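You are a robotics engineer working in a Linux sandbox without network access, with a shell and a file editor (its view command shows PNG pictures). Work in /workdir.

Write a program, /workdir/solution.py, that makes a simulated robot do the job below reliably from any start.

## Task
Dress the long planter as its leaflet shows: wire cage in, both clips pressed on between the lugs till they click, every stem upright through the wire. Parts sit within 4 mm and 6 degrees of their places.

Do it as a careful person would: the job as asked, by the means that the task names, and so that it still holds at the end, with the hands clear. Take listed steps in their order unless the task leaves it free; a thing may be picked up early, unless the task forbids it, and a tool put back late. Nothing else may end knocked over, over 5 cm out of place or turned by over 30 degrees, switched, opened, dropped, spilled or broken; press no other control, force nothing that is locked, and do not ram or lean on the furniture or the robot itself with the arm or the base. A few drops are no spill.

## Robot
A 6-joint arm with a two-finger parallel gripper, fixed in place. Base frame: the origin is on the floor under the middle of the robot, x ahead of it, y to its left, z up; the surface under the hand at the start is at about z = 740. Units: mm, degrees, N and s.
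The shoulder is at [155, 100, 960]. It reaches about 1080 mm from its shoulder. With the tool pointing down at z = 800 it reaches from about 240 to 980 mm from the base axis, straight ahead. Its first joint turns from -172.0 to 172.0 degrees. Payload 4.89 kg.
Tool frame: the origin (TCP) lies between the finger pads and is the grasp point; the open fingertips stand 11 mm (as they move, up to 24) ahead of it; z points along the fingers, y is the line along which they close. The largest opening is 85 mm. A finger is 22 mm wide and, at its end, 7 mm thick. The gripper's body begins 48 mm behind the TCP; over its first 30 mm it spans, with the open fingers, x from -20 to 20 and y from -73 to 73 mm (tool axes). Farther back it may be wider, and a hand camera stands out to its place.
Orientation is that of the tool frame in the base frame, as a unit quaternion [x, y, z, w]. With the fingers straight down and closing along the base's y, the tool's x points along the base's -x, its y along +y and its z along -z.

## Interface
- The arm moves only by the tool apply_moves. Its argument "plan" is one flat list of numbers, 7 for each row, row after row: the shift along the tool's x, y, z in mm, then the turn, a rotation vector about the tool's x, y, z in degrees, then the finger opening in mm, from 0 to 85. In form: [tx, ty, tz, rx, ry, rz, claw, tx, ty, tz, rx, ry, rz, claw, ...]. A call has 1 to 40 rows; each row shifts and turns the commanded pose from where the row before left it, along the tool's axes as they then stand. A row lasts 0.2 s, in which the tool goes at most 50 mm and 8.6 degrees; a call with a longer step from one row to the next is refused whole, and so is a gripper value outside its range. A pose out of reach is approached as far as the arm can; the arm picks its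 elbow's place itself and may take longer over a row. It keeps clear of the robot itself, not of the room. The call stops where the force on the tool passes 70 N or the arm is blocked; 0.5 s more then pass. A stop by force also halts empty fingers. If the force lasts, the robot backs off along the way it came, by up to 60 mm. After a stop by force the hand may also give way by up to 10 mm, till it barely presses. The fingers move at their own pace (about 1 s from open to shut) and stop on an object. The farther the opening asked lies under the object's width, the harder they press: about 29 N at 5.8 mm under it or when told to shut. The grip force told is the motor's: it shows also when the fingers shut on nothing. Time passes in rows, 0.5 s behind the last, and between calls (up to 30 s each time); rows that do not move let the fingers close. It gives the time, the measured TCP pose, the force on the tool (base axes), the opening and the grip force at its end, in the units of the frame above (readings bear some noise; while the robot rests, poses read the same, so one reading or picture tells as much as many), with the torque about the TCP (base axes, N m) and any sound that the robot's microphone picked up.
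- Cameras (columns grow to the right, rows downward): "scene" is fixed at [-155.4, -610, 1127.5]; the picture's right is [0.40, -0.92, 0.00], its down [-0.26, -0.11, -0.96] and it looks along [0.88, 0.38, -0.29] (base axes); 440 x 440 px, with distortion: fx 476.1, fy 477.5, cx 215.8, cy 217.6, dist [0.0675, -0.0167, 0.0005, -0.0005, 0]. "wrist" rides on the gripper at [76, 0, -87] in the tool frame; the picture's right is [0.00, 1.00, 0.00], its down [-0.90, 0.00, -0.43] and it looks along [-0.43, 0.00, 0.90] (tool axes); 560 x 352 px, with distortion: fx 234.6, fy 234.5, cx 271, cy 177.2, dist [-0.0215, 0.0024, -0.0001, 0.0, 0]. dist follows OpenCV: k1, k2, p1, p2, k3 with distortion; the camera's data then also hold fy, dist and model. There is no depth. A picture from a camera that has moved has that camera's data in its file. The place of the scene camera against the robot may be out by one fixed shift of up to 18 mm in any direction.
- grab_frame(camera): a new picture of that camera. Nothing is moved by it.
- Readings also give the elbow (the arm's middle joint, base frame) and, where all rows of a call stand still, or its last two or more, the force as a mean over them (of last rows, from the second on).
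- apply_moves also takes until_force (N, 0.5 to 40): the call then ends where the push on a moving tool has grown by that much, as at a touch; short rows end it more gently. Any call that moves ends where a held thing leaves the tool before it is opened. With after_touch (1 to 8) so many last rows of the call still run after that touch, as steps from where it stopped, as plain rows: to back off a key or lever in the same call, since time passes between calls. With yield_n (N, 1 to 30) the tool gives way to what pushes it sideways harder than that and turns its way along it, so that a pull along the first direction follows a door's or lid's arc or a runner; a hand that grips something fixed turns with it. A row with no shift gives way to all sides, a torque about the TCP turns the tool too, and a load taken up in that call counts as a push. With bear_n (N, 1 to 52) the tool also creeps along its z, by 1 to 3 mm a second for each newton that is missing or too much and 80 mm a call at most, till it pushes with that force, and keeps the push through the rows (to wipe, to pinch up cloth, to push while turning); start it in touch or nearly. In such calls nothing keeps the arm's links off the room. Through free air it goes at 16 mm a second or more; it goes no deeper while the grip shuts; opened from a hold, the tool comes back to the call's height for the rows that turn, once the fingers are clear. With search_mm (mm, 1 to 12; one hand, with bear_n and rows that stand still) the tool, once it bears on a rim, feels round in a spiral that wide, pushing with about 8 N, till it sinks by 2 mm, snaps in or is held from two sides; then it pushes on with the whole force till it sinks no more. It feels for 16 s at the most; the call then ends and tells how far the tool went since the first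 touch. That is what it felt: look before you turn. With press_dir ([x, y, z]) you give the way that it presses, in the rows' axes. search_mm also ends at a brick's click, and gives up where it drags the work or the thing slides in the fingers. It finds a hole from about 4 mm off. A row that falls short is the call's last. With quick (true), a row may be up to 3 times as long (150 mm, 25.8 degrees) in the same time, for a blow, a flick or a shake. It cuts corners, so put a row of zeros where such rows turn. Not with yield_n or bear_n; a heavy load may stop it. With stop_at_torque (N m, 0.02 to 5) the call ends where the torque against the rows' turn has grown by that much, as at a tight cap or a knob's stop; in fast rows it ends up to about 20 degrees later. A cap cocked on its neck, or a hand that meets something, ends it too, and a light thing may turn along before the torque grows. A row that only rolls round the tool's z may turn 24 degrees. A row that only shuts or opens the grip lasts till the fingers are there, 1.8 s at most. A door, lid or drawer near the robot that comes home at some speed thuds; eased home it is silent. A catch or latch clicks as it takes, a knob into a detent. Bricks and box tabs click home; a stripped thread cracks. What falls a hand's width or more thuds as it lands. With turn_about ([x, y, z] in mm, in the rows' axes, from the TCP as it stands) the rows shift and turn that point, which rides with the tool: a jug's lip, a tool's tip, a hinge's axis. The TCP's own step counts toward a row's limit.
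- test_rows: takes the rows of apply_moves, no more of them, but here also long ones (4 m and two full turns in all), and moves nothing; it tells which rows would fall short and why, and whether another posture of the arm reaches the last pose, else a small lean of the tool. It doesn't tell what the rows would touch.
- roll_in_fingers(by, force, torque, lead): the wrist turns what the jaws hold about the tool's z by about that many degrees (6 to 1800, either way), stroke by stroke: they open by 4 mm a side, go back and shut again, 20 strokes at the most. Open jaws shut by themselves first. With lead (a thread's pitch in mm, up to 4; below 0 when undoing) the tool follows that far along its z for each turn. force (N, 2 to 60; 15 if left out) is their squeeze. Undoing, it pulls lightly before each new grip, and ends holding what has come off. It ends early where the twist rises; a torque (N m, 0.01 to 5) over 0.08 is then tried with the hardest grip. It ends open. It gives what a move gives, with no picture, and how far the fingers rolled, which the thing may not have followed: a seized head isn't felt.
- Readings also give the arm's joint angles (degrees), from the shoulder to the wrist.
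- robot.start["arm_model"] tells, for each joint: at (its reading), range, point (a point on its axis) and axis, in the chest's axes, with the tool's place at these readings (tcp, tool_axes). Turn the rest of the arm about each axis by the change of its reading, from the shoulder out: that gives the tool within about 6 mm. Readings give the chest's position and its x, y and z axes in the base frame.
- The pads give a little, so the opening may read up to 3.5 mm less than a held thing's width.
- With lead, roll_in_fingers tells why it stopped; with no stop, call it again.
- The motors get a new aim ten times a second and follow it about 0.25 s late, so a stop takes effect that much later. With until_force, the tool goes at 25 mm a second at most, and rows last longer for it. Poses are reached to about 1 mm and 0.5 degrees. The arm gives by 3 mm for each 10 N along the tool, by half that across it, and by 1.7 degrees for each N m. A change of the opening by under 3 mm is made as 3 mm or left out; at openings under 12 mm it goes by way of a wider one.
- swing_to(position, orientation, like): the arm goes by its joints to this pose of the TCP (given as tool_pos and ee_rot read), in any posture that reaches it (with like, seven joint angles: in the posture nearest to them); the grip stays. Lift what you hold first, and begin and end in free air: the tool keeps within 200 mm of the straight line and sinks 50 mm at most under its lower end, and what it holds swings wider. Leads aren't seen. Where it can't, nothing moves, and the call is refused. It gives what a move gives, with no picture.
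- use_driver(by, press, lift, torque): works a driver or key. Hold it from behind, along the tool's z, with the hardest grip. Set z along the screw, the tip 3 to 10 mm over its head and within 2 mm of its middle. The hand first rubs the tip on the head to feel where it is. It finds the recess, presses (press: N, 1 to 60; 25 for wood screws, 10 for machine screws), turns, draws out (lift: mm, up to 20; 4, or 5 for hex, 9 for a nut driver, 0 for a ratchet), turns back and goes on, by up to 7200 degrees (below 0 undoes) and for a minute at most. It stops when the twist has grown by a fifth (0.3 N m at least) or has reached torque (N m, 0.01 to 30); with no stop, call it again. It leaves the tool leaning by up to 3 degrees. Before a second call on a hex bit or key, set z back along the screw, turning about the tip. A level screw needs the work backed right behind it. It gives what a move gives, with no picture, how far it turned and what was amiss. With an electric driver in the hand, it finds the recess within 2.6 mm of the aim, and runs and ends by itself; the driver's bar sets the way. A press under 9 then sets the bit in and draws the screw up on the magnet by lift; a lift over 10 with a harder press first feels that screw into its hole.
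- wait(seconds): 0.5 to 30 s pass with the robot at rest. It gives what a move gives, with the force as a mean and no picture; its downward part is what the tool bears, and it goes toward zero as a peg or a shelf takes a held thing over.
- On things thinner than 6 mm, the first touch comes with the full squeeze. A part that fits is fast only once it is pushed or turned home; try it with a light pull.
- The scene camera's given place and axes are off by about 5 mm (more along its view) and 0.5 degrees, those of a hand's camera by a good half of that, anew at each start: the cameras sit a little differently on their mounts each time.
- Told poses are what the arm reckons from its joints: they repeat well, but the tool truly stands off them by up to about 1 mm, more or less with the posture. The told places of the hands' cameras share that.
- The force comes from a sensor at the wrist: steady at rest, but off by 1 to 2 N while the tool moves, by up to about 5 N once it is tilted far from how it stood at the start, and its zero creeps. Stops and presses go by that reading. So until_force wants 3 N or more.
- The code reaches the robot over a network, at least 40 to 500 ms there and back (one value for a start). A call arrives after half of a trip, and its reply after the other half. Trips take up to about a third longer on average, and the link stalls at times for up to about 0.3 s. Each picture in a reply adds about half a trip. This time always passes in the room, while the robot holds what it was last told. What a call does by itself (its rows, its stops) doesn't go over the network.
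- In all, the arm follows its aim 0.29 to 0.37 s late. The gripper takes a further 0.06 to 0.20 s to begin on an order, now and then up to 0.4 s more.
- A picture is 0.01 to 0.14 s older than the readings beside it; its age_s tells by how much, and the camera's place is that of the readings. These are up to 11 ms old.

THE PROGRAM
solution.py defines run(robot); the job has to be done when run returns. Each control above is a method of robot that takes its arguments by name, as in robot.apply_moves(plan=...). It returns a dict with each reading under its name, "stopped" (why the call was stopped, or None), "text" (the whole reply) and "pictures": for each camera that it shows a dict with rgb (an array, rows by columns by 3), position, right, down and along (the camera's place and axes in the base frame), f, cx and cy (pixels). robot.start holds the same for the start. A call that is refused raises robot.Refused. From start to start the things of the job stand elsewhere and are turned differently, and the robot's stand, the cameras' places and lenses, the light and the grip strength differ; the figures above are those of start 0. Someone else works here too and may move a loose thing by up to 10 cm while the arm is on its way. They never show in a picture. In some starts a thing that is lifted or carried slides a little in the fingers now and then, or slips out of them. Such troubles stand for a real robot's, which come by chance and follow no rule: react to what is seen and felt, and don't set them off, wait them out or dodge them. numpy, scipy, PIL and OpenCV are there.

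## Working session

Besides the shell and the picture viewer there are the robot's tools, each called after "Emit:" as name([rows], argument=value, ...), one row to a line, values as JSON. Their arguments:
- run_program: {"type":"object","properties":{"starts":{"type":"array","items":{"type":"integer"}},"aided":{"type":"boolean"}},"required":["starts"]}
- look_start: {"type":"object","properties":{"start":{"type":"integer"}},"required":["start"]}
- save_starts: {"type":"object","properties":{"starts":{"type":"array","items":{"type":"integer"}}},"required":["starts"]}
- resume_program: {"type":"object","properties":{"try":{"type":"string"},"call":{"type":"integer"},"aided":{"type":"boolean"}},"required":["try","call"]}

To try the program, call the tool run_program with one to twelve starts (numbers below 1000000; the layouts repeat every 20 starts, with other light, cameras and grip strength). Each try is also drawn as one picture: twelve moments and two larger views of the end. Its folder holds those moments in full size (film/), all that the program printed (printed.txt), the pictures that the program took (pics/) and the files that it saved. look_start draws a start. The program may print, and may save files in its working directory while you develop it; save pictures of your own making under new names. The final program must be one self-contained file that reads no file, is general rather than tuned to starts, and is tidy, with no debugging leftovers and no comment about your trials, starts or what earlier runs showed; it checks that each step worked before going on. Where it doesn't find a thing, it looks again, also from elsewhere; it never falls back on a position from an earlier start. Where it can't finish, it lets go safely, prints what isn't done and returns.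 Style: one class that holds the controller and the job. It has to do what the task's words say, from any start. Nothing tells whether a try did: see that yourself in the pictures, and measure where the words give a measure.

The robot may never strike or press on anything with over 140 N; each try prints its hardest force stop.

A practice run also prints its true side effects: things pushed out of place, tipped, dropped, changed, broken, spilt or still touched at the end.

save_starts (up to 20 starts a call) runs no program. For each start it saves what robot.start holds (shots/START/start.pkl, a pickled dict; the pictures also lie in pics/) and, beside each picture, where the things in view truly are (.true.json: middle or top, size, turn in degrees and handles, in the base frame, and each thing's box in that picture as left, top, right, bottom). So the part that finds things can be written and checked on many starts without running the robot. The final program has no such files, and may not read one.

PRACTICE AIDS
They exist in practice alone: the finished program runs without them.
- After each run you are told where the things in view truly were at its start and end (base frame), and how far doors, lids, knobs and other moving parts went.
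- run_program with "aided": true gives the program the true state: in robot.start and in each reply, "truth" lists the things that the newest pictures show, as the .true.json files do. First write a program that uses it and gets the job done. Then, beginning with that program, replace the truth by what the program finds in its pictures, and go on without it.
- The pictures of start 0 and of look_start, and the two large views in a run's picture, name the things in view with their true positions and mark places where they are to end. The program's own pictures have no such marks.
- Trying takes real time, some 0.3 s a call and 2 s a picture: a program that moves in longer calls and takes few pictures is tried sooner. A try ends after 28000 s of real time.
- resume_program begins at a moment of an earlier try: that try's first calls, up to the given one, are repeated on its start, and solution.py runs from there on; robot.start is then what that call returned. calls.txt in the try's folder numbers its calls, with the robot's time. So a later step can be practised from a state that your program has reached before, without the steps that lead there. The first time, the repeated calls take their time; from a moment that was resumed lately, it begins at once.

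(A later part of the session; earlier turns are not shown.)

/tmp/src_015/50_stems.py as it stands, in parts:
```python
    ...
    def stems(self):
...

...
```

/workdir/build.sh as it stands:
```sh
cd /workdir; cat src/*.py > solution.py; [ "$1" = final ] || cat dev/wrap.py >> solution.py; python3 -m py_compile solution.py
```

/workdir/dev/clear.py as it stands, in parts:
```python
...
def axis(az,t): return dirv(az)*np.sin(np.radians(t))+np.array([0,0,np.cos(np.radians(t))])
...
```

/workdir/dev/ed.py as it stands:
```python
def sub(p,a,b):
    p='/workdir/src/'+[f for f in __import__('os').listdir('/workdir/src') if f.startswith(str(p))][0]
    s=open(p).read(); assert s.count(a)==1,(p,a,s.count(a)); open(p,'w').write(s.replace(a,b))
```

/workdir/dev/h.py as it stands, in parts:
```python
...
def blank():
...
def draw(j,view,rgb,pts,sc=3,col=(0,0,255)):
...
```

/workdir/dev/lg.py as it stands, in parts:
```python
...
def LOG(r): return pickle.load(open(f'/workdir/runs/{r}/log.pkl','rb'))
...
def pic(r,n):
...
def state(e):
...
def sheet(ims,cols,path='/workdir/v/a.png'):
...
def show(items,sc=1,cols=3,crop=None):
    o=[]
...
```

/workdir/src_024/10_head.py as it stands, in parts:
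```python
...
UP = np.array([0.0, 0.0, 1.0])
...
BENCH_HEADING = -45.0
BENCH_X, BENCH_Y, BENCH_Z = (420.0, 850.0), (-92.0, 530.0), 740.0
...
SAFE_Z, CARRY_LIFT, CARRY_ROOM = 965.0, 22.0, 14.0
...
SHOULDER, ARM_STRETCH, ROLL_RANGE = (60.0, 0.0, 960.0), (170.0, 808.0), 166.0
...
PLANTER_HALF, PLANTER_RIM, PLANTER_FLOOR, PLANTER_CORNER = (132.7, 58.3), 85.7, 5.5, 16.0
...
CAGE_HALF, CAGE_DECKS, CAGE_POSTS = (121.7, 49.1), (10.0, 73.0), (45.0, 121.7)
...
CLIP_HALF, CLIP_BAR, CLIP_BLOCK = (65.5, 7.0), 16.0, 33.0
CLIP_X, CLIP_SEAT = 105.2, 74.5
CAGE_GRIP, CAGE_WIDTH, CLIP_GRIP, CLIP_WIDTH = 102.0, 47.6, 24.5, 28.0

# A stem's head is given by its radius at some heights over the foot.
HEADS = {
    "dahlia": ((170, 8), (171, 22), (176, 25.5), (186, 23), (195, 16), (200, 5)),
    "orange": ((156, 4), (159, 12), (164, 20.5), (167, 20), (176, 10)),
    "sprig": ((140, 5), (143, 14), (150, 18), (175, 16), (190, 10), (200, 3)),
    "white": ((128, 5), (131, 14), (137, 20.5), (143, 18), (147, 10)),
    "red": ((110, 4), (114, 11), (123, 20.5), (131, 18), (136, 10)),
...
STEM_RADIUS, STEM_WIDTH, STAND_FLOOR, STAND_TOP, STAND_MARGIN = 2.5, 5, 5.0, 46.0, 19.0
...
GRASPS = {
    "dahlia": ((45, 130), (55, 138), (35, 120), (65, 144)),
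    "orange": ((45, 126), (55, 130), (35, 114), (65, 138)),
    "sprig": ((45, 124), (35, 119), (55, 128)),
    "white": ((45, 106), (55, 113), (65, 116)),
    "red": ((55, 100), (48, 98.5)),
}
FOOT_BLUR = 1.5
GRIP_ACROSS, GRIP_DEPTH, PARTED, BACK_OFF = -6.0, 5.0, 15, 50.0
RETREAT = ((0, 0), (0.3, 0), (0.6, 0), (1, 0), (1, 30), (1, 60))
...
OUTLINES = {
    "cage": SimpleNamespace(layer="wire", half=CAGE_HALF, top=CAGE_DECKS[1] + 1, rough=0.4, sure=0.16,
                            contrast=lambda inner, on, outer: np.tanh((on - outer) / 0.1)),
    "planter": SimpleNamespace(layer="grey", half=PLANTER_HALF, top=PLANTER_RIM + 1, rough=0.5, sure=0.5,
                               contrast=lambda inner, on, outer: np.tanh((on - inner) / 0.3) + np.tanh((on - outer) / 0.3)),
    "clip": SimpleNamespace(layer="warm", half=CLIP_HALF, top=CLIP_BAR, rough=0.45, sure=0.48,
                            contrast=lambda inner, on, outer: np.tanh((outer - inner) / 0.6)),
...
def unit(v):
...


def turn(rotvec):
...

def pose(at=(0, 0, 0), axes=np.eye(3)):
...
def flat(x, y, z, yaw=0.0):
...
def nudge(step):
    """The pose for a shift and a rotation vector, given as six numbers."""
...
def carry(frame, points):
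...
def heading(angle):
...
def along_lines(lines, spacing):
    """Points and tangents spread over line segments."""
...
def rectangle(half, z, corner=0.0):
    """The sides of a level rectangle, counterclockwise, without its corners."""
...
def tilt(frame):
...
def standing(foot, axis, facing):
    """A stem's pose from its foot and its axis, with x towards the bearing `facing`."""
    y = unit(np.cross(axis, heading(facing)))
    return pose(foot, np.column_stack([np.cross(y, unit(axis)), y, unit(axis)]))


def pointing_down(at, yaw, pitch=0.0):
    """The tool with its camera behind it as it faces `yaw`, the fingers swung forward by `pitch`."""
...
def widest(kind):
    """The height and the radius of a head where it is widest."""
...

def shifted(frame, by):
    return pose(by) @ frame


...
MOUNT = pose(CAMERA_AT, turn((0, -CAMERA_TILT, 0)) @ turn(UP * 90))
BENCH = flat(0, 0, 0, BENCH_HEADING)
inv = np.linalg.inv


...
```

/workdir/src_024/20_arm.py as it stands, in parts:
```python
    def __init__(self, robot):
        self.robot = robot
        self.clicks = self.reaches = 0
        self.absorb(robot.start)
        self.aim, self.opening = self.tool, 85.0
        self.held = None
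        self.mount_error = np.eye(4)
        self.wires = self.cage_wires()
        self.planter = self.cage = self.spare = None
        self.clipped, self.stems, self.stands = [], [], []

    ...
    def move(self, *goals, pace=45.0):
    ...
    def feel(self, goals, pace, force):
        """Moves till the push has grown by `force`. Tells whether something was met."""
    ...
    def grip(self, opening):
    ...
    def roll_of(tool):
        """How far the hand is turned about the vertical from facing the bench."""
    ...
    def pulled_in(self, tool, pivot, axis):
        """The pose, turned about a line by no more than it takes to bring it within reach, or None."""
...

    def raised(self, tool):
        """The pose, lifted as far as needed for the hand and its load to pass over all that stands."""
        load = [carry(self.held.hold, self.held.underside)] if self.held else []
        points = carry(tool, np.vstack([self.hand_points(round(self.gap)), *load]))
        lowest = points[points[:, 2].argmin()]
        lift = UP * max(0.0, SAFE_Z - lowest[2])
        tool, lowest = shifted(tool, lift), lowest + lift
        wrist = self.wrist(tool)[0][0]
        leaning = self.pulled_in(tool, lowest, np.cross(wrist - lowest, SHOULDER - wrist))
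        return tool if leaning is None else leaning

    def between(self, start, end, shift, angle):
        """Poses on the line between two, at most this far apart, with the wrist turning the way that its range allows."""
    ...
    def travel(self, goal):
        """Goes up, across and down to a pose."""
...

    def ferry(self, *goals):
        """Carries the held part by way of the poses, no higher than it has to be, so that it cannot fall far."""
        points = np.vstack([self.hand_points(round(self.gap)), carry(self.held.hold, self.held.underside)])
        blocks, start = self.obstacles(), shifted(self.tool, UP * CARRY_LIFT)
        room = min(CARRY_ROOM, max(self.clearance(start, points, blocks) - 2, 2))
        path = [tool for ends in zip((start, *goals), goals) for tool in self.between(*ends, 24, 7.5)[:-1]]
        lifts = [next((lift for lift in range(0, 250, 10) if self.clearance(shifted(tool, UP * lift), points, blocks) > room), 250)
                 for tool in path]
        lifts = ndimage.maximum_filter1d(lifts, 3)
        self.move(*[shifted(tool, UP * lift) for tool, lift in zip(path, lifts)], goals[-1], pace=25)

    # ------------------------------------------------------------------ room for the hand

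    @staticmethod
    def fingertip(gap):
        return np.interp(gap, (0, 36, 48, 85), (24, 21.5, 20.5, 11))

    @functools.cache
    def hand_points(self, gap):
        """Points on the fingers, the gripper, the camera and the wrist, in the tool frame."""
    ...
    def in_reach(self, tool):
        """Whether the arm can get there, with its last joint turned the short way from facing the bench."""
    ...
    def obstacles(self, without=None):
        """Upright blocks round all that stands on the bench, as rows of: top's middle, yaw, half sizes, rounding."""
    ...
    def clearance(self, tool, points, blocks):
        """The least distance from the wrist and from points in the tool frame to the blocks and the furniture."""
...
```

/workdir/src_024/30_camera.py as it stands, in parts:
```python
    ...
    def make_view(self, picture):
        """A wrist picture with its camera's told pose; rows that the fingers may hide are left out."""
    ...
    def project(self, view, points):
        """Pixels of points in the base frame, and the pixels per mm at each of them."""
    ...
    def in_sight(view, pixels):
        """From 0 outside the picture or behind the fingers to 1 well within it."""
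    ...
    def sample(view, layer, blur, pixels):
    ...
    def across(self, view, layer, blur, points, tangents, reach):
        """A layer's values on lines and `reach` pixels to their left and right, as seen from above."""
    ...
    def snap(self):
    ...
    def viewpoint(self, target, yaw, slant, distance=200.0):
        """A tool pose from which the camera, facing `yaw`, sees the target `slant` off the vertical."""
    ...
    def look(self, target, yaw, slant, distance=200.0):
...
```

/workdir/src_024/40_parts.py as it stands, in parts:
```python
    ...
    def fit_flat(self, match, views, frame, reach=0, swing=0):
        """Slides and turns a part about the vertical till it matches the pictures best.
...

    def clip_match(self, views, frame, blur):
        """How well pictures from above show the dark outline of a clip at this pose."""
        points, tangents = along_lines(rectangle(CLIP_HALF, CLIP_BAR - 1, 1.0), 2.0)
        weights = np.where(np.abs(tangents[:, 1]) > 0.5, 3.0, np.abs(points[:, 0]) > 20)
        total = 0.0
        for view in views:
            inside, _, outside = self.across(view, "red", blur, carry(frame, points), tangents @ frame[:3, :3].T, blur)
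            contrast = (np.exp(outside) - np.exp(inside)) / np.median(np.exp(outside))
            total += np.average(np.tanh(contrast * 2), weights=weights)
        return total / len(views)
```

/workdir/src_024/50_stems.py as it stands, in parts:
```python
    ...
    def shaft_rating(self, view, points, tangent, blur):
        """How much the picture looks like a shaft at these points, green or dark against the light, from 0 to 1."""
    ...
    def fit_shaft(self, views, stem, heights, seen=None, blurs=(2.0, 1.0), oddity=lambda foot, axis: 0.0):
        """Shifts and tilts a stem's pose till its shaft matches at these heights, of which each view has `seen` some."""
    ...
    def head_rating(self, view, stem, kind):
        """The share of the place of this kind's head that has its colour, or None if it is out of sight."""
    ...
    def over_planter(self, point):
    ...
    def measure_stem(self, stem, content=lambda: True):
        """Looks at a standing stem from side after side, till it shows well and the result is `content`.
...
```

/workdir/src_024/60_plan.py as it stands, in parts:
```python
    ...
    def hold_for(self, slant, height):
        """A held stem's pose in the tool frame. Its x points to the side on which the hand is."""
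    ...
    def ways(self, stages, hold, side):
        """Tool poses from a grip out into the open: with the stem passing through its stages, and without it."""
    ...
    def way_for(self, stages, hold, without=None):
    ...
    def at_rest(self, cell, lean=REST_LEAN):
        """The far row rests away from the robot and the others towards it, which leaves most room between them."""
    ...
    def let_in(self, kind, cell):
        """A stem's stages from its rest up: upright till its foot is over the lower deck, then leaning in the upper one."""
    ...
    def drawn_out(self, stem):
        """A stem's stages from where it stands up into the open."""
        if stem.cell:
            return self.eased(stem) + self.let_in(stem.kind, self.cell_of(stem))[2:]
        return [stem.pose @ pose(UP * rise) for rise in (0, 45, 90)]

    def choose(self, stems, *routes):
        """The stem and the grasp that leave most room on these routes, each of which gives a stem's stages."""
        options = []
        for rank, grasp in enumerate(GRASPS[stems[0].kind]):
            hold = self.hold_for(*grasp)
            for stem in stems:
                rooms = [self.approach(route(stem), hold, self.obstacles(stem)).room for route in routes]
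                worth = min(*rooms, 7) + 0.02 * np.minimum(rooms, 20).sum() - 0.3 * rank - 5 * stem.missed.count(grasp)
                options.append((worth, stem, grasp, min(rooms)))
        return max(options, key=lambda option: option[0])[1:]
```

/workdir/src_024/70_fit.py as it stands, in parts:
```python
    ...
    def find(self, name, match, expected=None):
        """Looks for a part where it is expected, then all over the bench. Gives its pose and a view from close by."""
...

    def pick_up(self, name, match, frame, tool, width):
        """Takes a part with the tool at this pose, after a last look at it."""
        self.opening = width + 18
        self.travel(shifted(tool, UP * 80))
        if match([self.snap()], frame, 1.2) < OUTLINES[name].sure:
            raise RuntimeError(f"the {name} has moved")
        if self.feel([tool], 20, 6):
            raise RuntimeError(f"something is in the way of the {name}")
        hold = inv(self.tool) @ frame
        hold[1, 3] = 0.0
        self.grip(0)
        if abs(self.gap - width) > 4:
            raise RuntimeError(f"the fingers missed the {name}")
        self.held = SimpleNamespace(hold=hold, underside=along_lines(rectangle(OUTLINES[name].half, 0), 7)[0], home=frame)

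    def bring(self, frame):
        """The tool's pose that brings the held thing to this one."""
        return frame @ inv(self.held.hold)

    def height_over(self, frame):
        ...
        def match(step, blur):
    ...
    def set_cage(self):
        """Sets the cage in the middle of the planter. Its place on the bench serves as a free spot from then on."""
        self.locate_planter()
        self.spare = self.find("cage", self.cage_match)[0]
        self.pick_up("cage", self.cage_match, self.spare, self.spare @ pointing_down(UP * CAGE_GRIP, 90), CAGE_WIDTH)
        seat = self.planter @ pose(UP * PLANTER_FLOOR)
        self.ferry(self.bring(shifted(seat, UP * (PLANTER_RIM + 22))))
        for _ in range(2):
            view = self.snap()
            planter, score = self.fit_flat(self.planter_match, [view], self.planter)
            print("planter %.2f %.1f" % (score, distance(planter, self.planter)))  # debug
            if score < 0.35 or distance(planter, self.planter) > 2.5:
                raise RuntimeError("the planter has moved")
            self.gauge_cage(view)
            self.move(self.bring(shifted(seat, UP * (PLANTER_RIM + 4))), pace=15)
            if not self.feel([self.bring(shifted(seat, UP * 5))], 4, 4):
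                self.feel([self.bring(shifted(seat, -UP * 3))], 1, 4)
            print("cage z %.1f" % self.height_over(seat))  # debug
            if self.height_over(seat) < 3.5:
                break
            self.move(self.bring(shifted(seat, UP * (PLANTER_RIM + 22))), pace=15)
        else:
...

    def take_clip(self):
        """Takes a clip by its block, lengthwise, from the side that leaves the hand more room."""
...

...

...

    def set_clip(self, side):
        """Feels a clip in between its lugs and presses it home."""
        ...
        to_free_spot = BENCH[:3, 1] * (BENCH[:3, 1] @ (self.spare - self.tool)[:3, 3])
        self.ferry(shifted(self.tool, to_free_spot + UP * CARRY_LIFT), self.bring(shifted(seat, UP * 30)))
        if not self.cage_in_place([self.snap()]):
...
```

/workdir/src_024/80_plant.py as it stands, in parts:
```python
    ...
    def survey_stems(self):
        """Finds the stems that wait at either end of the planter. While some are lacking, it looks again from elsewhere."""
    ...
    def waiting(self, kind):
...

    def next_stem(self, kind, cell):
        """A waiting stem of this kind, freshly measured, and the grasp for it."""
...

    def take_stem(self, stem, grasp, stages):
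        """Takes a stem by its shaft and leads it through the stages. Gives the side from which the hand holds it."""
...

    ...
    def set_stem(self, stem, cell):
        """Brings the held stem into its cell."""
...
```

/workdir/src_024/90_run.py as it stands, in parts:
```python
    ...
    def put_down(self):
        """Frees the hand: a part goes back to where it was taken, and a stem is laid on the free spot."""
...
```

View /workdir/v/a.png

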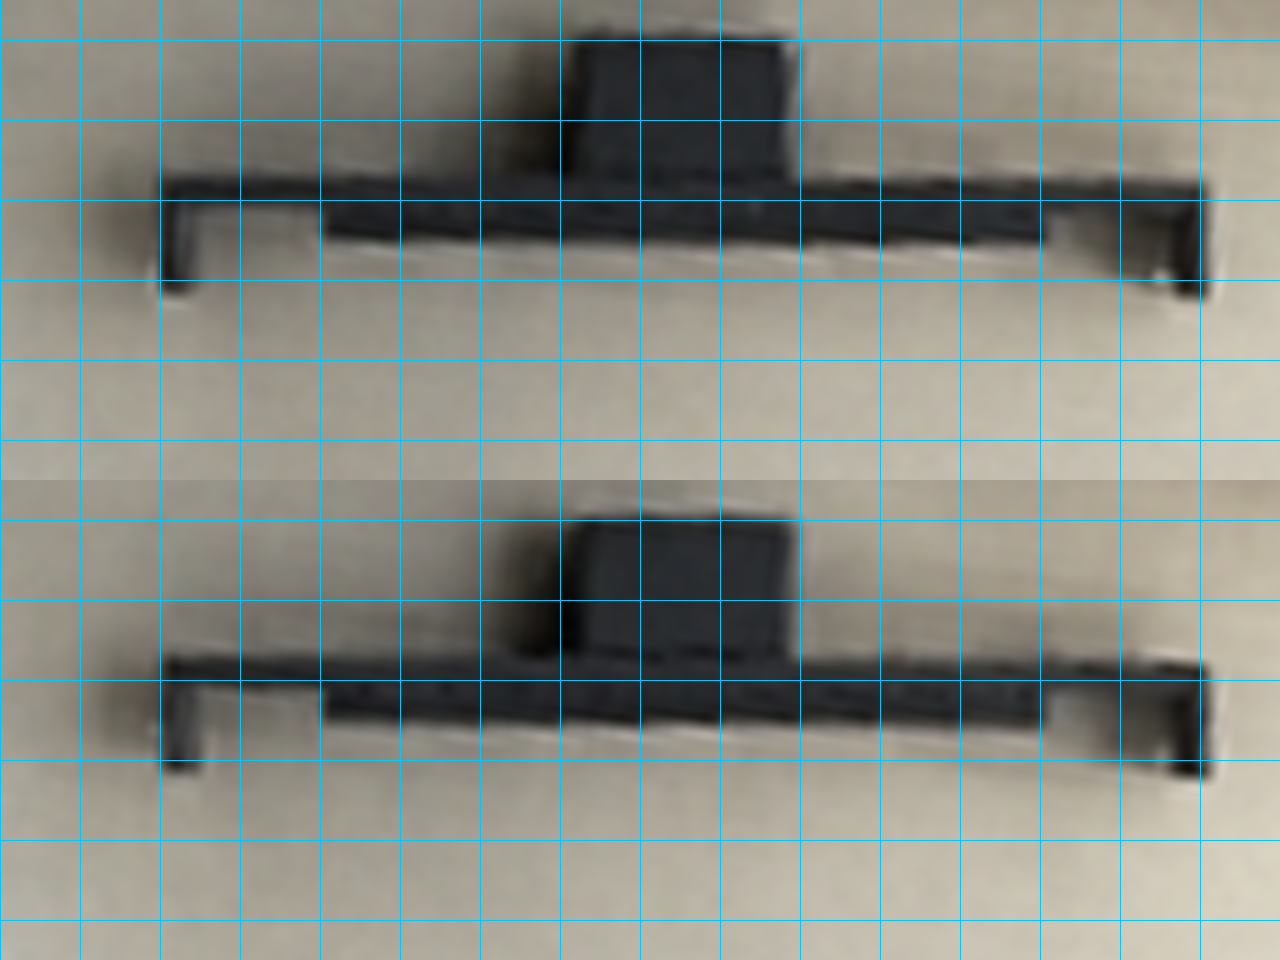

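```bash
cd /workdir && cat > /tmp/e1.py <<'E'
exec(open('/workdir/dev/ed.py').read())
# ---- head
sub(10,'''CLIP_X, CLIP_SEAT = 105.2, 74.5
''','''CLIP_PROFILE = [((-45, 7.3), (45, 7.3)), ((65.5, 1), (65.5, 15)), ((65, 15), (17, 15)), ((14, 17), (14, 33)),
                ((14, 33), (-14, 33)), ((-14, 33), (-14, 17)), ((-17, 15), (-65, 15)), ((-65.5, 15), (-65.5, 1))]
CLIP_X, CLIP_SEAT = 105.2, 74.5
''')
sub(10,'''    "white": ((45, 106), (55, 113), (65, 116)),
    "red": ((55, 100), (48, 98.5)),
}
FOOT_BLUR = 1.5
''','''    "white": ((45, 103), (55, 110), (65, 114)),
    "red": ((55, 98.5), (48, 97.5), (65, 100)),
}
# Further ways, that serve only to move a fallen stem to where the hand has more room.
RESCUE_GRASPS = ((80, 90), (100, 90), (120, 90), (60, 60), (90, 60), (120, 60), (90, 30))
FOOT_BLUR, MOST_SLIDE = 1.5, 30.0
''')
sub(10,'''    """A stem's pose from its foot and its axis, with x towards the bearing `facing`."""
    y = unit(np.cross(axis, heading(facing)))
    return pose(foot, np.column_stack([np.cross(y, unit(axis)), y, unit(axis)]))
''','''    """A stem's pose from its foot and its axis. Were it set upright, its x would have the bearing `facing`."""
    return pose(foot, turn(unit(UP + unit(axis)) * 180) @ turn(UP * (facing + 180)))
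''')
sub(10,'''def shifted(frame, by):''','''def stem_points(kind):
    """Points on a stem, and on below its foot as far as it may slide in the fingers."""
    shaft = np.arange(-MOST_SLIDE, HEADS[kind][0][0], 10)[:, None] * UP
    return np.vstack([shaft] + [UP * height + radius * heading(a) for height, radius in HEADS[kind] for a in range(0, 360, 60)])


def shifted(frame, by):''')
sub(10,'''BENCH = flat(0, 0, 0, BENCH_HEADING)
''','''BENCH = flat(0, 0, 0, BENCH_HEADING)
ON_ITS_SIDE = pose((0, -CLIP_PROFILE[0][0][1] - 4, CLIP_HALF[1]), turn((-90, 0, 0)))
''')
sub(10,'''        self.held = None
        self.mount_error''','''        self.held = self.astray = None
        self.mount_error''')
# ---- arm
sub(20,'''    def raised(self, tool):
        """The pose, lifted as far as needed for the hand and its load to pass over all that stands."""
        load = [carry(self.held.hold, self.held.underside)] if self.held else []
        points = carry(tool, np.vstack([self.hand_points(round(self.gap)), *load]))
        lowest = points[points[:, 2].argmin()]
        lift = UP * max(0.0, SAFE_Z - lowest[2])
        tool, lowest = shifted(tool, lift), lowest + lift
        wrist = self.wrist(tool)[0][0]
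        leaning = self.pulled_in(tool, lowest, np.cross(wrist - lowest, SHOULDER - wrist))
        return tool if leaning is None else leaning
''','''    def bulk(self):
        """Points on the hand and on what it holds, in the tool frame."""
        load = [carry(self.held.hold, self.held.points)] if self.held else []
        return np.vstack([self.hand_points(round(self.gap)), *load])

    def lifted(self, tool, lift):
        """The pose, lifted and then leaning about its lowest point by what it takes to be within reach."""
        tool = shifted(tool, UP * lift)
        points, wrist = carry(tool, self.bulk()), self.wrist(tool)[0][0]
        lowest = points[points[:, 2].argmin()]
        leaning = self.pulled_in(tool, lowest, np.cross(wrist - lowest, SHOULDER - wrist))
        return tool if leaning is None else leaning

    def raised(self, tool):
        """The pose, lifted as far as needed for the hand and its load to pass over all that stands."""
        return self.lifted(tool, max(0.0, SAFE_Z - carry(tool, self.bulk())[:, 2].min()))
''')
s=open('/workdir/src/20_arm.py').read(); a=s.index('    def ferry('); b=s.index('    # ------------------------------------------------------------------ room for')
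sub(20,s[a:b],'''    def ferry(self, *goals):
        """Carries the held thing by way of the poses, no higher than it has to be, so that it cannot fall far."""
        points, blocks = self.bulk(), self.obstacles()

        def lift_for(tool):
            rooms = []
            for lift in range(0, 260, 10):
                rooms.append(self.clearance(self.lifted(tool, lift), points, blocks))
                if rooms[-1] > CARRY_ROOM:
                    return lift
            return 10 * np.argmax(np.array(rooms) > max(rooms) - 1)

        path = [tool for ends in zip((self.tool, *goals), goals) for tool in self.between(*ends, 24, 7.5)[:-1]] + [goals[-1]]
        lifts = ndimage.maximum_filter1d([lift_for(tool) for tool in path], 3)
        self.move(*map(self.lifted, path, lifts), goals[-1], pace=25)

''')
# ---- parts
s=open('/workdir/src/40_parts.py').read(); a=s.index('    def clip_match(')
sub(40,s[a:],'''    def dark_within(self, views, points, tangents, weights, blur):
        """How well the pictures show a dark thing to the left of an outline."""
        total = 0.0
        for view in views:
            inside, _, outside = self.across(view, "red", blur, points, tangents, blur)
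            contrast = (np.exp(outside) - np.exp(inside)) / np.median(np.exp(outside))
            total += np.average(np.tanh(contrast * 2), weights=weights)
        return total / len(views)

    def clip_match(self, views, frame, blur):
        """How well pictures from above show a clip that stands at this pose."""
        points, tangents = along_lines(rectangle(CLIP_HALF, CLIP_BAR - 1, 1.0), 2.0)
        weights = np.where(np.abs(tangents[:, 1]) > 0.5, 3.0, np.abs(points[:, 0]) > 20)
        return self.dark_within(views, carry(frame, points), tangents @ frame[:3, :3].T, weights, blur)

    def fallen_clip_match(self, views, frame, blur):
        """How well pictures from above show a clip that lies on its side at this place."""
        points, tangents = along_lines([[(x, -CLIP_HALF[1], z) for x, z in line] for line in CLIP_PROFILE], 2.0)
        clip = frame @ ON_ITS_SIDE
        return self.dark_within(views, carry(clip, points), tangents @ clip[:3, :3].T, 1 + np.abs(tangents[:, 2]), blur)
''')
E
python3 /tmp/e1.py; python3 - <<'E'
exec(open('/workdir/dev/lg.py').read())
for ax in (UP,np.array([.05,.02,1]),np.array([1,0,0.1])): print(standing((0,0,0),ax,30)[:3,:3])
j=blank()
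for r in ('024_start37','024_start22','024_start26','024_start34'):
  for e in LOG(r)[:135]:
    if e['where'].startswith('snap<look<find<take_clip'):
        j=state(e); v=j.make_view(pic(r,e['n'])); c=v.told; ray=c[:3,:3]@np.array([0,-np.sin(np.radians(11.47)),np.cos(np.radians(11.47))]); p=c[:3,3]+ray*(756-c[2,3])/ray[2]
        best=max((flat(*p[:2],740,y) for y in range(0,180,2)),key=lambda F:j.clip_match([v],F,2.0)+max(j.fallen_clip_match([v],F@flat(0,0,0,a),2.0) for a in (0,180)))
        print(r,e['n'],'%.2f'%j.fit_flat(j.clip_match,[v],best,8,3)[1],['%.2f'%j.fit_flat(j.fallen_clip_match,[v],best@flat(0,0,0,a),8,3)[1] for a in (0,180)])
E
```

```text
[[ 0.87 -0.5   0.  ]
 [ 0.5   0.87  0.  ]
 [ 0.    0.    1.  ]]
[[ 0.86 -0.5   0.05]
 [ 0.5   0.87  0.02]
 [-0.05  0.01  1.  ]]
[[ 0.09 -0.05  1.  ]
 [ 0.5   0.87 -0.  ]
 [-0.86  0.5   0.1 ]]Traceback (most recent call last):
  File "/tmp/e1.py", line 36, in <module>
    sub(10,'''        self.held = None
    ~~~^^^^^^^^^^^^^^^^^^^^^^^^^^^^^^^
            self.mount_error''','''        self.held = self.astray = None
            ^^^^^^^^^^^^^^^^^^^^^^^^^^^^^^^^^^^^^^^^^^^^^^^^^^^^^^^^^^^^^
            self.mount_error''')
            ^^^^^^^^^^^^^^^^^^^^
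  File "<string>", line 3, in sub
AssertionError: ('/workdir/src/10_head.py', '        self.held = None\n        self.mount_error', 0)
Traceback (most recent call last):
  File "<stdin>", line 8, in <module>
  File "<stdin>", line 8, in <lambda>
  File "<stdin>", line 8, in <genexpr>
AttributeError: 'PlanterDresser' object has no attribute 'fallen_clip_match'
```

```bash
cd /workdir && cp src_024/* src/ && sed -i "s/^sub(10,'''        self.held = None/sub(20,'''        self.held = None/" /tmp/e1.py && python3 /tmp/e1.py; cat > dev/t43.py <<'E'
exec(open('/workdir/dev/lg.py').read())
for r in sys.argv[1:]:
  for e in LOG(r)[:135]:
    if e['where'].startswith('snap<look<find<take_clip'):
        j=state(e); v=j.make_view(pic(r,e['n'])); c=v.told; ray=c[:3,:3]@np.array([0,-np.sin(np.radians(11.47)),np.cos(np.radians(11.47))]); p=c[:3,3]+ray*(756-c[2,3])/ray[2]
        best=max((flat(*p[:2],740,y) for y in range(0,180,2)),key=lambda F:j.clip_match([v],F,2.0)+max(j.fallen_clip_match([v],F@flat(0,0,0,a),2.0) for a in (0,180)))
        print(r,e['n'],'%.2f'%j.fit_flat(j.clip_match,[v],best,8,3)[1],['%.2f'%j.fit_flat(j.fallen_clip_match,[v],best@flat(0,0,0,a),8,3)[1] for a in (0,180)])
E
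python3 dev/t43.py 024_start37 024_start22 024_start26 024_start34
```

```text
024_start37 53 0.76 ['0.29', '0.36']
024_start37 83 0.75 ['0.36', '0.36']
024_start37 97 0.40 ['0.33', '0.66']
024_start37 99 0.18 ['0.22', '0.19']
024_start37 103 0.46 ['0.31', '0.64']
024_start37 105 0.26 ['0.11', '0.14']
024_start37 109 0.41 ['0.31', '0.65']
024_start37 113 0.40 ['0.32', '0.66']
024_start37 115 0.24 ['0.15', '0.14']
024_start37 117 0.21 ['0.19', '0.10']
024_start37 119 0.25 ['0.14', '0.13']
024_start37 125 0.48 ['0.33', '0.66']
024_start22 53 0.66 ['0.33', '0.34']
024_start22 83 0.64 ['0.31', '0.33']
024_start26 65 0.63 ['0.30', '0.32']
024_start26 83 0.56 ['0.30', '0.28']
024_start34 53 0.57 ['0.32', '0.31']
024_start34 71 0.55 ['0.29', '0.28']
```

```bash
cd /workdir && cat > /tmp/e2.py <<'E'
exec(open('/workdir/dev/ed.py').read())
def between(p,a,b):
    f='/workdir/src/'+[f for f in __import__('os').listdir('/workdir/src') if f.startswith(str(p))][0]
    s=open(f).read(); i=s.index(a); return s[i:s.index(b,i+1) if b else None]
sub(10,'rough=0.45, sure=0.48','rough=0.35, sure=0.42')
sub(10,'ON_ITS_SIDE = pose((0, -CLIP_PROFILE[0][0][1] - 4, CLIP_HALF[1]), turn((-90, 0, 0)))','ON_ITS_SIDE = pose((0, -11, CLIP_HALF[1]), turn((-90, 0, 0)))')
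sub(10,'''CAGE_GRIP, CAGE_WIDTH, CLIP_GRIP, CLIP_WIDTH = 102.0, 47.6, 24.5, 28.0
''','''CAGE_GRIP, CAGE_WIDTH, CLIP_GRIP, CLIP_WIDTH = 102.0, 47.6, 24.5, 28.0

# Ways to hold a clip: the tool's pitch against it, and how far the fingertips pass the middle of its block.
CLIP_GRASP, FALLEN_CLIP_GRASPS = (20, 3.0), ((45, -2.8), (-45, -2.8), (60, 0.3), (-60, 0.3), (90, 5.0))
''')
sub(70,between(70,'    def pick_up(','    def bring('),'''    def pick_up(self, name, frame, tool, width, match=None):
        """Takes a part with the tool at this pose. With `match`, a last look has to show it still there."""
        self.opening = width + 18
        self.travel(shifted(tool, UP * 80))
        if match and match([self.snap()], frame, 1.2) < OUTLINES[name].sure:
            raise RuntimeError(f"the {name} has moved")
        if self.feel([tool], 20, 6):
            raise RuntimeError(f"something is in the way of the {name}")
        hold = inv(self.tool) @ frame
        hold[1, 3] = 0.0
        self.grip(0)
        if abs(self.gap - width) > 4:
            raise RuntimeError(f"the fingers missed the {name}")
        edges = [line for z in (0, OUTLINES[name].top) for line in rectangle(OUTLINES[name].half, z)]
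        self.held = SimpleNamespace(hold=hold, points=along_lines(edges, 7)[0], home=frame)

''')
sub(70,'''self.pick_up("cage", self.cage_match, self.spare, self.spare @ pointing_down(UP * CAGE_GRIP, 90), CAGE_WIDTH)''','''self.pick_up("cage", self.spare, self.spare @ pointing_down(UP * CAGE_GRIP, 90), CAGE_WIDTH, self.cage_match)''')
sub(70,'''        self.ferry(self.bring(shifted(seat, UP * (PLANTER_RIM + 22))))
        for''','''        self.ferry(shifted(self.tool, UP * CARRY_LIFT), self.bring(shifted(seat, UP * (PLANTER_RIM + 22))))
        for''')
sub(70,between(70,'    def take_clip(','    def set_clip('),'''    def clip_tool(self, clip, grasp):
        """The tool's pose for holding a clip by its block, lengthwise."""
        pitch, depth = grasp
        return clip @ pointing_down(UP * CLIP_GRIP, 90, pitch) @ pose(-UP * (self.fingertip(CLIP_WIDTH) - depth))

    def clip_worth(self, clip, grasp):
        """How well the hand can get at a clip this way: by its room, and by how little the wrist has to turn."""
        tool = shifted(self.clip_tool(clip, grasp), UP * 7)
        room = self.clearance(tool, self.hand_points(round(CLIP_WIDTH) + 18), self.obstacles())
        return min(room, 10) - abs(self.roll_of(tool)) / 100 - 99 * (not self.in_reach(tool))

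    def right_clip(self, fallen):
        """Stands a fallen clip up on the free spot. If the hand has no room for that, it only lays it there."""
        options = []
        for grasp, flip, yaw in itertools.product(FALLEN_CLIP_GRASPS, (0, 180), range(0, 360, 90)):
            clip, spot = fallen @ flat(0, 0, 0, flip), self.spare @ flat(0, -15, 0, yaw)
            home = spot @ ON_ITS_SIDE @ flat(0, 0, 0, flip) if grasp[0] == 90 else spot
            worths = self.clip_worth(clip, grasp), self.clip_worth(home, grasp)
            options.append((min(*worths, 6) + 0.1 * sum(worths) - 3 * (grasp[0] == 90), clip, grasp, home))
        worth, clip, grasp, home = max(options, key=lambda option: option[0])
        print("right clip", grasp, "%.1f" % worth, [int(self.roll_of(self.clip_tool(c, grasp))) for c in (clip, home)])  # debug
        if worth < -3:
            raise RuntimeError("there is no room for the hand at the fallen clip")
        self.pick_up("clip", clip, self.clip_tool(clip, grasp), CLIP_WIDTH)
        self.held.home = home
        self.put_down()

    def take_clip(self):
        """Takes a clip from the side that leaves the hand more room. One that has fallen over is stood up first."""
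        def scores(views, frame, blur):
            return [self.clip_match(views, frame, blur), self.fallen_clip_match(views, frame, blur),
                    self.fallen_clip_match(views, frame @ flat(0, 0, 0, 180), blur)]

        for _ in range(3):
            frame, view = self.find("clip", lambda *arguments: max(scores(*arguments)))
            ends, state = (frame, frame @ flat(0, 0, 0, 180)), np.argmax(scores([view], frame, 0.7))
            if state == 0:
                clip = max(ends, key=lambda end: self.clip_worth(end, CLIP_GRASP))
                return self.pick_up("clip", clip, self.clip_tool(clip, CLIP_GRASP), CLIP_WIDTH, self.clip_match)
            self.right_clip(ends[state - 1] @ ON_ITS_SIDE)
        raise RuntimeError("the clip does not stay upright")

''')
sub(70,'''        self.ferry(shifted(self.tool, to_free_spot + UP * CARRY_LIFT), self.bring(shifted(seat, UP * 30)))''','''        lifted = shifted(self.tool, UP * CARRY_LIFT)
        self.ferry(lifted, shifted(lifted, to_free_spot), self.bring(shifted(seat, UP * 30)))''')
# ---- plan
sub(60,'''        return [stem.pose @ pose(UP * rise) for rise in (0, 45, 90)]
''','''        threaded = self.over_planter(stem.pose[:3, 3]) and (inv(self.cage) @ stem.pose)[2, 3] < CAGE_DECKS[1] - 5
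        way = stem.pose[:3, 2] if threaded or tilt(stem.pose) < 9 else UP
        return [shifted(stem.pose, way * rise) for rise in (0, 45, 90)]
''')
sub(60,'''    def choose(self, stems, *routes):''','''    def choose(self, stems, grasps, *routes):''')
sub(60,'enumerate(GRASPS[stems[0].kind])','enumerate(grasps)')
# ---- stems
open('/workdir/src/55_stray.py','w').write('''
    # ------------------------------------------------------------------ finding a fallen stem

    def unexplained(self, view, points):
        """Whether the picture shows these points, and no known stem before or behind them."""
        if "free" not in view.layers:
            view.layers["free"] = np.ones(view.log.shape[:2], np.uint8)
            for stem in self.stems:
                head = np.array(HEADS[stem.kind])
                heights = np.arange(0, head[-1, 0], 2.0)
                pixels, scale = self.project(view, carry(stem.pose, heights[:, None] * UP))
                for pixel, radius in zip(pixels, scale[:, 0] * (np.interp(heights, *head.T, left=STEM_RADIUS) + 2)):
                    cv2.circle(view.layers["free"], pixel.round().astype(int).tolist(), int(radius) + 1, 0, -1)
        pixels = self.project(view, points)[0]
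        free = ndimage.map_coordinates(view.layers["free"], np.moveaxis(pixels[..., ::-1], -1, 0), order=0)
        return free * self.in_sight(view, pixels)

    def agreed(self, views, points, ratings):
        """How well the pictures agree that a thing is at these points, given each one's ratings."""
        seen = np.array([self.unexplained(view, points) for view in views])
        return ((np.sqrt(ratings) * seen).sum(0) / np.maximum(seen.sum(0), 0.7 * len(views))) ** 2

    def stray_rating(self, views, points, tangents, blur):
        return self.agreed(views, points, [self.shaft_rating(view, points, tangents, blur) for view in views])

    def stray_lines(self, views, middle):
        """The poses of the best few pieces of shaft round `middle` that belong to no known stem."""
        y = carry(inv(BENCH), middle)[1]
        grid = np.mgrid[BENCH_X[0] - 20:BENCH_X[1]:4, y - 150:y + 150:4, BENCH_Z + 3:BENCH_Z + 150:5]
        grid = carry(BENCH, np.moveaxis(grid, 0, -1))
        greens = [self.sample(view, "shaft", 1.0, pixels) - self.sample(view, "shaft", 4.0, pixels)
                  for view, pixels in ((view, self.project(view, grid)[0]) for view in views)]
        votes = self.agreed(views, grid, np.tanh(4 * np.maximum(greens, 0)))
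        peaks = (votes == ndimage.maximum_filter(votes, 5)) & (votes > 0.01)
        axes = np.array([heading(yaw) * np.cos(rise) + UP * np.sin(rise) for rise in np.radians(np.arange(0, 89, 4))
                         for yaw in np.arange(0, 360, 4 / np.cos(rise))])
        lines = []
        for seed in grid[peaks][np.argsort(-votes[peaks])][:40]:
            points = seed + axes[:, None] * np.arange(-64, 65, 8)[:, None]
            ratings = self.stray_rating(views, points, axes[:, None], 1.2) * (points[..., 2] > BENCH_Z)
            ratings = ndimage.uniform_filter1d(np.sqrt(ratings), 11, mode="constant") ** 2
            axis, step = np.unravel_index(ratings.argmax(), ratings.shape)
            lines.append((ratings.max(), standing(points[axis, step], axes[axis], 0)))
        best = []
        for score, line in sorted(lines, key=lambda item: -item[0]):
            if score > 0.03 and all(np.hypot(*(inv(other) @ line)[:2, 3]) > 20 for other in best):
                best.append(line)
                print("line %.2f" % score, carry(inv(BENCH), line[:3, 3]).round(), "t%d" % tilt(line), end=" ")  # debug
        return best[:3]

    def along_line(self, views, line, kind):
        """The likeliest pose of a stem of this kind on a line, and how well its shaft and its head show."""
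        bare, (height, radius) = HEADS[kind][0][0], widest(kind)
        options = []
        for way in (line, line @ nudge([0, 0, 0, 180, 0, 0])):
            heights = np.arange(-bare - 20, bare, 1.0)
            profile = self.stray_rating(views, carry(way, heights[:, None] * UP), way[:3, 2], 1.0)
            for foot in range(20, bare + 21):
                stem = way @ pose(UP * heights[foot])
                shaft, beyond = profile[foot:foot + bare - 4].mean(), profile[foot - 20:foot].mean()
                head = np.mean([self.head_rating(view, stem, kind) or 0 for view in views])
                sunk = max(BENCH_Z + 0.6 * radius * np.hypot(*stem[:2, 2]) - carry(stem, UP * height)[2], BENCH_Z - 8 - stem[2, 3], 0)
                end = profile[foot:foot + 20].mean() - beyond
                options.append(((shaft + 0.3 * end) / (profile.max() + 0.05) + 0.4 * head - 0.05 * sunk, stem, shaft, head))
        return max(options, key=lambda option: option[0])[1:]

    def measure_stray(self, kind, line):
        """Looks at a piece of shaft from close by. Gives the pose of the stem that it belongs to, or None."""
        tools = [self.viewpoint(line[:3, 3], BENCH_HEADING + roll, slant) for roll, slant in ((-80, 30), (0, -5), (0, 35), (80, 30))]
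        views = []
        for tool in tools:
            if self.in_reach(tool) and self.clearance(tool, self.hand_points(85), []) > 20:
                self.travel(tool)
                views.append(self.snap())
        heights = np.arange(-40, 41, 2.0)
        for blurs in ((3.0, 2.0, 1.0), (1.0,)):
            seen = np.array([self.unexplained(view, carry(line, heights[:, None] * UP)) for view in views])
            line = self.fit_shaft(views, line, heights, seen, blurs)[0]
            stem, shaft, head = self.along_line(views, line, kind)
            half = HEADS[kind][0][0] / 2
            line, heights = stem @ pose(UP * half), np.arange(3 - half, half - 5, 2.0)
        print("stray %.2f %.2f" % (shaft, head), carry(inv(BENCH), stem[:3, 3]).round(), (stem[:3, 2] @ BENCH[:3, :3] * 100).round())  # debug
        return stem if shaft > 0.06 and head > 0.2 else None

    def find_stray(self, kind, near):
        """Looks for a fallen stem all over the bench, first near a point. Gives its pose, or None."""
        middles = [carry(BENCH, (np.mean(BENCH_X) - 30, np.mean(BENCH_Y) + shift, BENCH_Z + 40)) for shift in (-200, 0, 200)]
        for middle in sorted(middles, key=lambda middle: np.linalg.norm(middle - near)):
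            views = [self.look(middle, BENCH_HEADING + roll, slant, 400) for roll, slant in ((-80, 25), (-25, 5), (25, 25), (80, 20))]
            for line in self.stray_lines(views, middle):
                stem = self.measure_stray(kind, line)
                if stem is not None:
                    return stem
        return None
''')
# ---- plant
sub(80,between(80,'    def next_stem(','    def take_stem('),'''    def recover(self, stem):
        """Finds a stem that has got lost: where it last stood, or wherever it has fallen. Tells whether it has."""
        stem.cell = None
        if tilt(stem.pose) > 9 or self.over_planter(stem.pose[:3, 3]) or not self.measure_stem(stem):
            fallen = self.find_stray(stem.kind, self.lost_at)
            if fallen is None:
                return False
            stem.pose = fallen
        self.stems.append(stem)
        return True

    def next_stem(self, kind, cell):
        """A stem of this kind, freshly measured, and the grasp for it, or None. One that got lost comes first."""
        def routes():
            return GRASPS[kind], self.drawn_out, lambda stem: self.let_in(kind, cell)

        surveyed = False
        for _ in range(4):
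            stem, self.astray = self.astray, None
            if stem and self.recover(stem) and stem.kind == kind:
                _, grasp, room = self.choose([stem], *routes())
                if room > 0 or tilt(stem.pose) < 9:
                    return stem, grasp
                self.take_stem(stem, self.choose([stem], RESCUE_GRASPS, self.drawn_out)[1], self.drawn_out(stem))
                self.put_down()
            elif self.waiting(kind):
                stem, grasp, _ = self.choose(self.waiting(kind), *routes())
                if self.measure_stem(stem):
                    return stem, grasp
                self.lose(stem)
            elif not surveyed:
                self.survey_stems()
                surveyed = True
        return None

''')
E
echo
```

```text
(no output)
```

```bash
cd /workdir && python3 - <<'E'
s=open('/tmp/e2.py').read(); s=s[:s.index('# ---- plant\n')]
s+=r'''
sub(10,'((80, 90), (100, 90), (120, 90), (60, 60), (90, 60), (120, 60), (90, 30))','((80, 95), (95, 95), (60, 70), (90, 70), (60, 45), (90, 45))')
sub(20,'range(0, 260, 10)','range(0, 250, 12)'); sub(20,'return 10 * np.argmax','return 12 * np.argmax')
sub(60,'options.append((worth, stem, grasp, min(rooms)))','options.append((worth, stem, grasp, rooms))')
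sub(60,"""each of which gives a stem's stages.\"\"\"""","""each of which gives a stem's stages, and those rooms.\"\"\"""")
sub(50,"""max(self.head_rating(view, stem.pose, stem.kind) or 0 for view in views) < 0.4:""","""sum((self.head_rating(view, stem.pose, stem.kind) or 0) > 0.4 for view in views) < 2:""")
sub(80,between(80,'    def next_stem(','    def take_stem('),"""    def recover(self, stem):
        \"\"\"Looks for a lost stem where it was last known to be, then all over the bench. Tells whether it is found.\"\"\"
        near, stem.cell = self.tool[:3, 3], None
        if stem.pose is None or tilt(stem.pose) > 9 or self.over_planter(stem.pose[:3, 3]) or not self.measure_stem(stem):
            lying = stem.pose is not None and tilt(stem.pose) > 9
            stem.pose = self.find_stray(stem.kind, near, [stem.pose @ pose(UP * 60)] if lying else [])
        self.astray = None if stem.pose is None else stem
        return stem.pose is not None

    def choose_for(self, stems, cell):
        return self.choose(stems, GRASPS[stems[0].kind], self.drawn_out, lambda stem: self.let_in(stem.kind, cell))

    def next_stem(self, kind, cell):
        \"\"\"A stem of this kind, freshly measured, or None. One that has just got lost comes first.\"\"\"
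        lost, self.astray = self.astray, None
        if lost and lost.kind == kind and len(lost.missed) < 4 and self.recover(lost):
            return lost
        for surveyed in (False, True):
            if surveyed:
                self.survey_stems()
            if self.waiting(kind):
                stem = self.choose_for(self.waiting(kind), cell)[0]
                if self.measure_stem(stem):
                    return stem
        lost = SimpleNamespace(kind=kind, pose=None, cell=None, missed=[])
        return lost if self.recover(lost) else None

    def fetch(self, stem, cell):
        \"\"\"Takes a stem for a cell. A fallen one that cannot be held that way is only taken to be laid down in the open.\"\"\"
        _, grasp, rooms = self.choose_for([stem], cell)
        cramped = rooms[0] < 1 and tilt(stem.pose) > 9
        if cramped:
            _, grasp, _ = self.choose([stem], RESCUE_GRASPS + GRASPS[stem.kind], self.drawn_out)
        self.take_stem(stem, grasp, self.drawn_out(stem))
        if cramped:
            raise RuntimeError("the fallen stem has to be laid down first")

""")
sub(55,"""    def find_stray(self, kind, near):
        \"\"\"Looks for a fallen stem all over the bench, first near a point. Gives its pose, or None.\"\"\"
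        middles = [carry(BENCH, (np.mean(BENCH_X) - 30, np.mean(BENCH_Y) + shift, BENCH_Z + 40)) for shift in (-200, 0, 200)]
        for middle in sorted(middles, key=lambda middle: np.linalg.norm(middle - near)):
            views = [self.look(middle, BENCH_HEADING + roll, slant, 400) for roll, slant in ((-80, 25), (-25, 5), (25, 25), (80, 20))]
            for line in self.stray_lines(views, middle):
                stem = self.measure_stray(kind, line)
                if stem is not None:
                    return stem
        return None
""","""    def sweep_bench(self, near):
        \"\"\"Pieces of unknown shafts, from one part of the bench after another, first near a point.\"\"\"
        middles = [carry(BENCH, (np.mean(BENCH_X) - 30, np.mean(BENCH_Y) + shift, BENCH_Z + 40)) for shift in (-200, 0, 200)]
        for middle in sorted(middles, key=lambda middle: np.linalg.norm(middle - near)):
            views = [self.look(middle, BENCH_HEADING + roll, slant, 400) for roll, slant in ((-80, 25), (-25, 5), (25, 25), (80, 20))]
            yield from self.stray_lines(views, middle)

    def find_stray(self, kind, near, expected):
        \"\"\"The pose of a fallen stem of this kind, on the expected lines or anywhere on the bench, or None.\"\"\"
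        stems = (self.measure_stray(kind, line) for line in itertools.chain(expected, self.sweep_bench(near)))
        return next((stem for stem in stems if stem is not None), None)
""")
sub(80,"""        way = self.way_for(stages, self.hold_for(*grasp), stem)
        print(stem.kind[0], grasp[0], "room %.0f" % way.room, end=" ")  # debug
        stem.missed.append(grasp)
""","""        stem.missed.append(grasp)
        way = self.way_for(stages, self.hold_for(*grasp), stem)
        print(stem.kind[0], grasp, "room %.0f" % way.room, end=" ")  # debug
""")
sub(80,"""                self.stems = [other for other in self.stems if other is not stem]
                self.held = SimpleNamespace(hold=hold, underside=[(0, 0, 0)], home=None,
                                            grip=carry(hold, UP * grasp[1]) * (1, 0, 1))
""","""                self.withdraw(stem)
                self.held = SimpleNamespace(hold=hold, points=stem_points(stem.kind), home=self.spare @ LAID_DOWN,
                                            planned=self.hold_for(*grasp), grip=carry(hold, UP * grasp[1]) * (1, 0, 1))
""")
sub(80,"""    def recover(self, stem):""","""    def withdraw(self, stem):
        \"\"\"Counts a stem as lost till it stands in a cell.\"\"\"
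        self.stems = [other for other in self.stems if other is not stem]
        self.astray = stem

    def recover(self, stem):""")
sub(10,"""ON_ITS_SIDE =""","""LAID_DOWN = pose((-70, -15, STEM_RADIUS), turn((0, 83, 0)) @ turn(UP * 180))
ON_ITS_SIDE =""")
sub(80,"""        over = self.way_for([spot @ pose(UP * 20)], self.held.hold).carrying[0]
        self.travel(over)
        if not self.feel([shifted(over, -UP * 14)], 4, 3) and not self.feel([shifted(over, -UP * 40)], 0.6, 3):
""","""        down = self.way_for([spot], self.held.hold).carrying[0]
        self.ferry(shifted(down, UP * (MOST_SLIDE + 8)))
        if not self.feel([shifted(down, UP * 4)], 1.2, 3) and not self.feel([shifted(down, -UP * 20)], 0.6, 3):
""")
sub(80,"""        carrying, leaving = self.ways(stages, self.held.hold, side)
        if any""","""        carrying, leaving = self.ways(stages, self.held.hold, side)[0], self.ways(stages, self.held.planned, side)[1]
        if any""")
sub(80,"""self.height_over(self.cage) > 4:""","""self.height_over(self.cage) > 6:""")
sub(80,"""        stem.pose, stem.cell = self.at_rest(cell, 3.5), cell
        self.stems.append(stem)
        self.move(*leaving[1:], pace=15)
        return True
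""","""        stem.pose, stem.cell, self.astray = self.at_rest(cell, 3.5), cell, None
        self.stems.append(stem)
        # If the stem has slid, the fingers first go down its shaft, so as not to drag its head along.
        self.move(*leaving[int(self.tool[2, 3] < leaving[0][2, 3] + 2):], pace=15)
        return True
""")
sub(80,"""            way = self.way_for(self.let_in(stem.kind, cell), self.held.hold)
            self.travel(way.carrying[-1])
""","""            way = self.way_for(self.let_in(stem.kind, cell), self.held.planned)
            self.ferry(self.lifted(self.bring(way.carrying[-1] @ self.held.planned), 15))
""")
sub(80,"""        _, grasp, room = self.choose([stem], lambda _: up, lambda _: down)
        print("reset", in_cell, "%.0f" % room, end=" ")  # debug
        if room < -2:""","""        _, grasp, rooms = self.choose([stem], GRASPS[stem.kind], lambda _: up, lambda _: down)
        print("reset", in_cell, "%.0f" % min(rooms), end=" ")  # debug
        if min(rooms) < -2:""")
sub(80,"""            self.stems = [other for other in self.stems if other is not stem]
            raise RuntimeError("the stem is not""","""            self.withdraw(stem)
            raise RuntimeError("the stem is not""")
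sub(80,"""            stem, grasp = self.next_stem(kind, cell)
            self.take_stem(stem, grasp, self.drawn_out(stem))
            self.set_stem(stem, cell)
""","""            stem = self.next_stem(kind, cell)
            if stem is None:
                return False
            if self.threaded(stem) and tilt(stem.pose) < 15 and np.allclose(self.cell_of(stem), cell):
                stem.cell, self.astray = cell, None
                self.stems.append(stem)
            else:
                self.fetch(stem, cell)
                self.set_stem(stem, cell)
""")
sub(60,"""        threaded = self.over_planter(stem.pose[:3, 3]) and (inv(self.cage) @ stem.pose)[2, 3] < CAGE_DECKS[1] - 5
        way = stem.pose[:3, 2] if threaded or""","""        way = stem.pose[:3, 2] if self.threaded(stem) or""")
sub(60,"""    def cell_of(self, stem):""","""    def threaded(self, stem):
        \"\"\"Whether a stem's foot is under the upper deck.\"\"\"
        return self.over_planter(stem.pose[:3, 3]) and (inv(self.cage) @ stem.pose)[2, 3] < CAGE_DECKS[1] - 5

    def cell_of(self, stem):""")
sub(90,between(90,'            home = self.held.home','        if self.opening == 0'),"""            home = self.held.home
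            self.ferry(shifted(self.tool, UP * CARRY_LIFT), self.bring(shifted(home, UP * 20)))
            self.feel([self.bring(shifted(home, -UP * 5))], 1.5, 3)
            if self.astray:
                self.astray.pose = home
""")
sub(90,'for _ in range(4):','for _ in range(6):')
'''
open('/tmp/e2.py','w').write(s)
E
cp src_024/* src/ && python3 /tmp/e1.py && python3 /tmp/e2.py && sh build.sh && grep -n underside src/*.py; cat > dev/t44.py <<'E'
exec(open('/workdir/dev/lg.py').read())
# stray search on recorded survey pictures
r,ns,mid=sys.argv[1],eval(sys.argv[2]),eval(sys.argv[3])
L=LOG(r); j=state(L[ns[0]-1]); P=[pic(r,n) for n in ns]; V=[j.make_view(p) for p in P]
t0=time.time(); lines=j.stray_lines(V,carry(BENCH,mid)); print(time.time()-t0)
for l in lines: print(j.along_line(V,l,sys.argv[4])[1:])
sheet([draw(j,v,p['rgb'],np.vstack([carry(l,np.arange(-50,51,5)[:,None]*UP) for l in lines]),1.4) for v,p in zip(V,P)],2)
E
python3 - <<'E'
exec(open('/workdir/dev/lg.py').read())
for r,a in (('024_start29',220),('024_start35',360)):
    print([(e['n'],e['where'][5:22]) for e in LOG(r)[a:] if e['call']=='grab_frame' and ('survey' in e['where'] or 'overv' in e['where'])][:20])
E
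```

```text
[(299, 'look<survey_stems'), (301, 'look<survey_stems'), (303, 'look<survey_stems'), (305, 'look<survey_stems'), (307, 'look<survey_stems'), (309, 'look<survey_stems'), (311, 'look<survey_stems'), (313, 'look<survey_stems'), (315, 'look<survey_stems'), (317, 'look<survey_stems'), (319, 'look<survey_stems'), (321, 'look<survey_stems'), (323, 'look<survey_stems'), (325, 'look<survey_stems'), (327, 'look<survey_stems'), (329, 'look<survey_stems'), (331, 'look<survey_stems'), (333, 'look<survey_stems'), (335, 'look<survey_stems'), (337, 'look<survey_stems')]
[(449, 'look<survey_stems'), (451, 'look<survey_stems'), (453, 'look<survey_stems'), (455, 'look<survey_stems'), (457, 'look<survey_stems'), (459, 'look<survey_stems'), (461, 'look<survey_stems'), (463, 'look<survey_stems'), (465, 'look<survey_stems'), (467, 'look<survey_stems'), (469, 'look<survey_stems'), (471, 'look<survey_stems'), (473, 'look<survey_stems'), (475, 'look<survey_stems'), (477, 'look<survey_stems'), (479, 'look<survey_stems'), (481, 'look<survey_stems'), (483, 'look<survey_stems'), (485, 'look<survey_stems'), (487, 'look<survey_stems')]
```

```bash
cd /workdir && python3 dev/t44.py 024_start35 "[449,451,455,457]" "(600,220,780)" white
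```

```text
line 0.10 [538. 357. 910.] t21 line 0.07 [637. 105. 794.] t29 line 0.06 [672. 104. 816.] t86 line 0.04 [685. 278. 827.] t37 line 0.04 [657. 146. 828.] t33 line 0.04 [638.  94. 845.] t18 line 0.04 [594. 153. 828.] t33 line 0.03 [726. 334. 784.] t46 2.8642578125
(np.float64(0.09429315005387318), np.float64(0.2))
(np.float64(0.05597610185599036), np.float64(0.23529411764705888))
(np.float64(0.05605743170344436), np.float64(0.37647058823529417))
```

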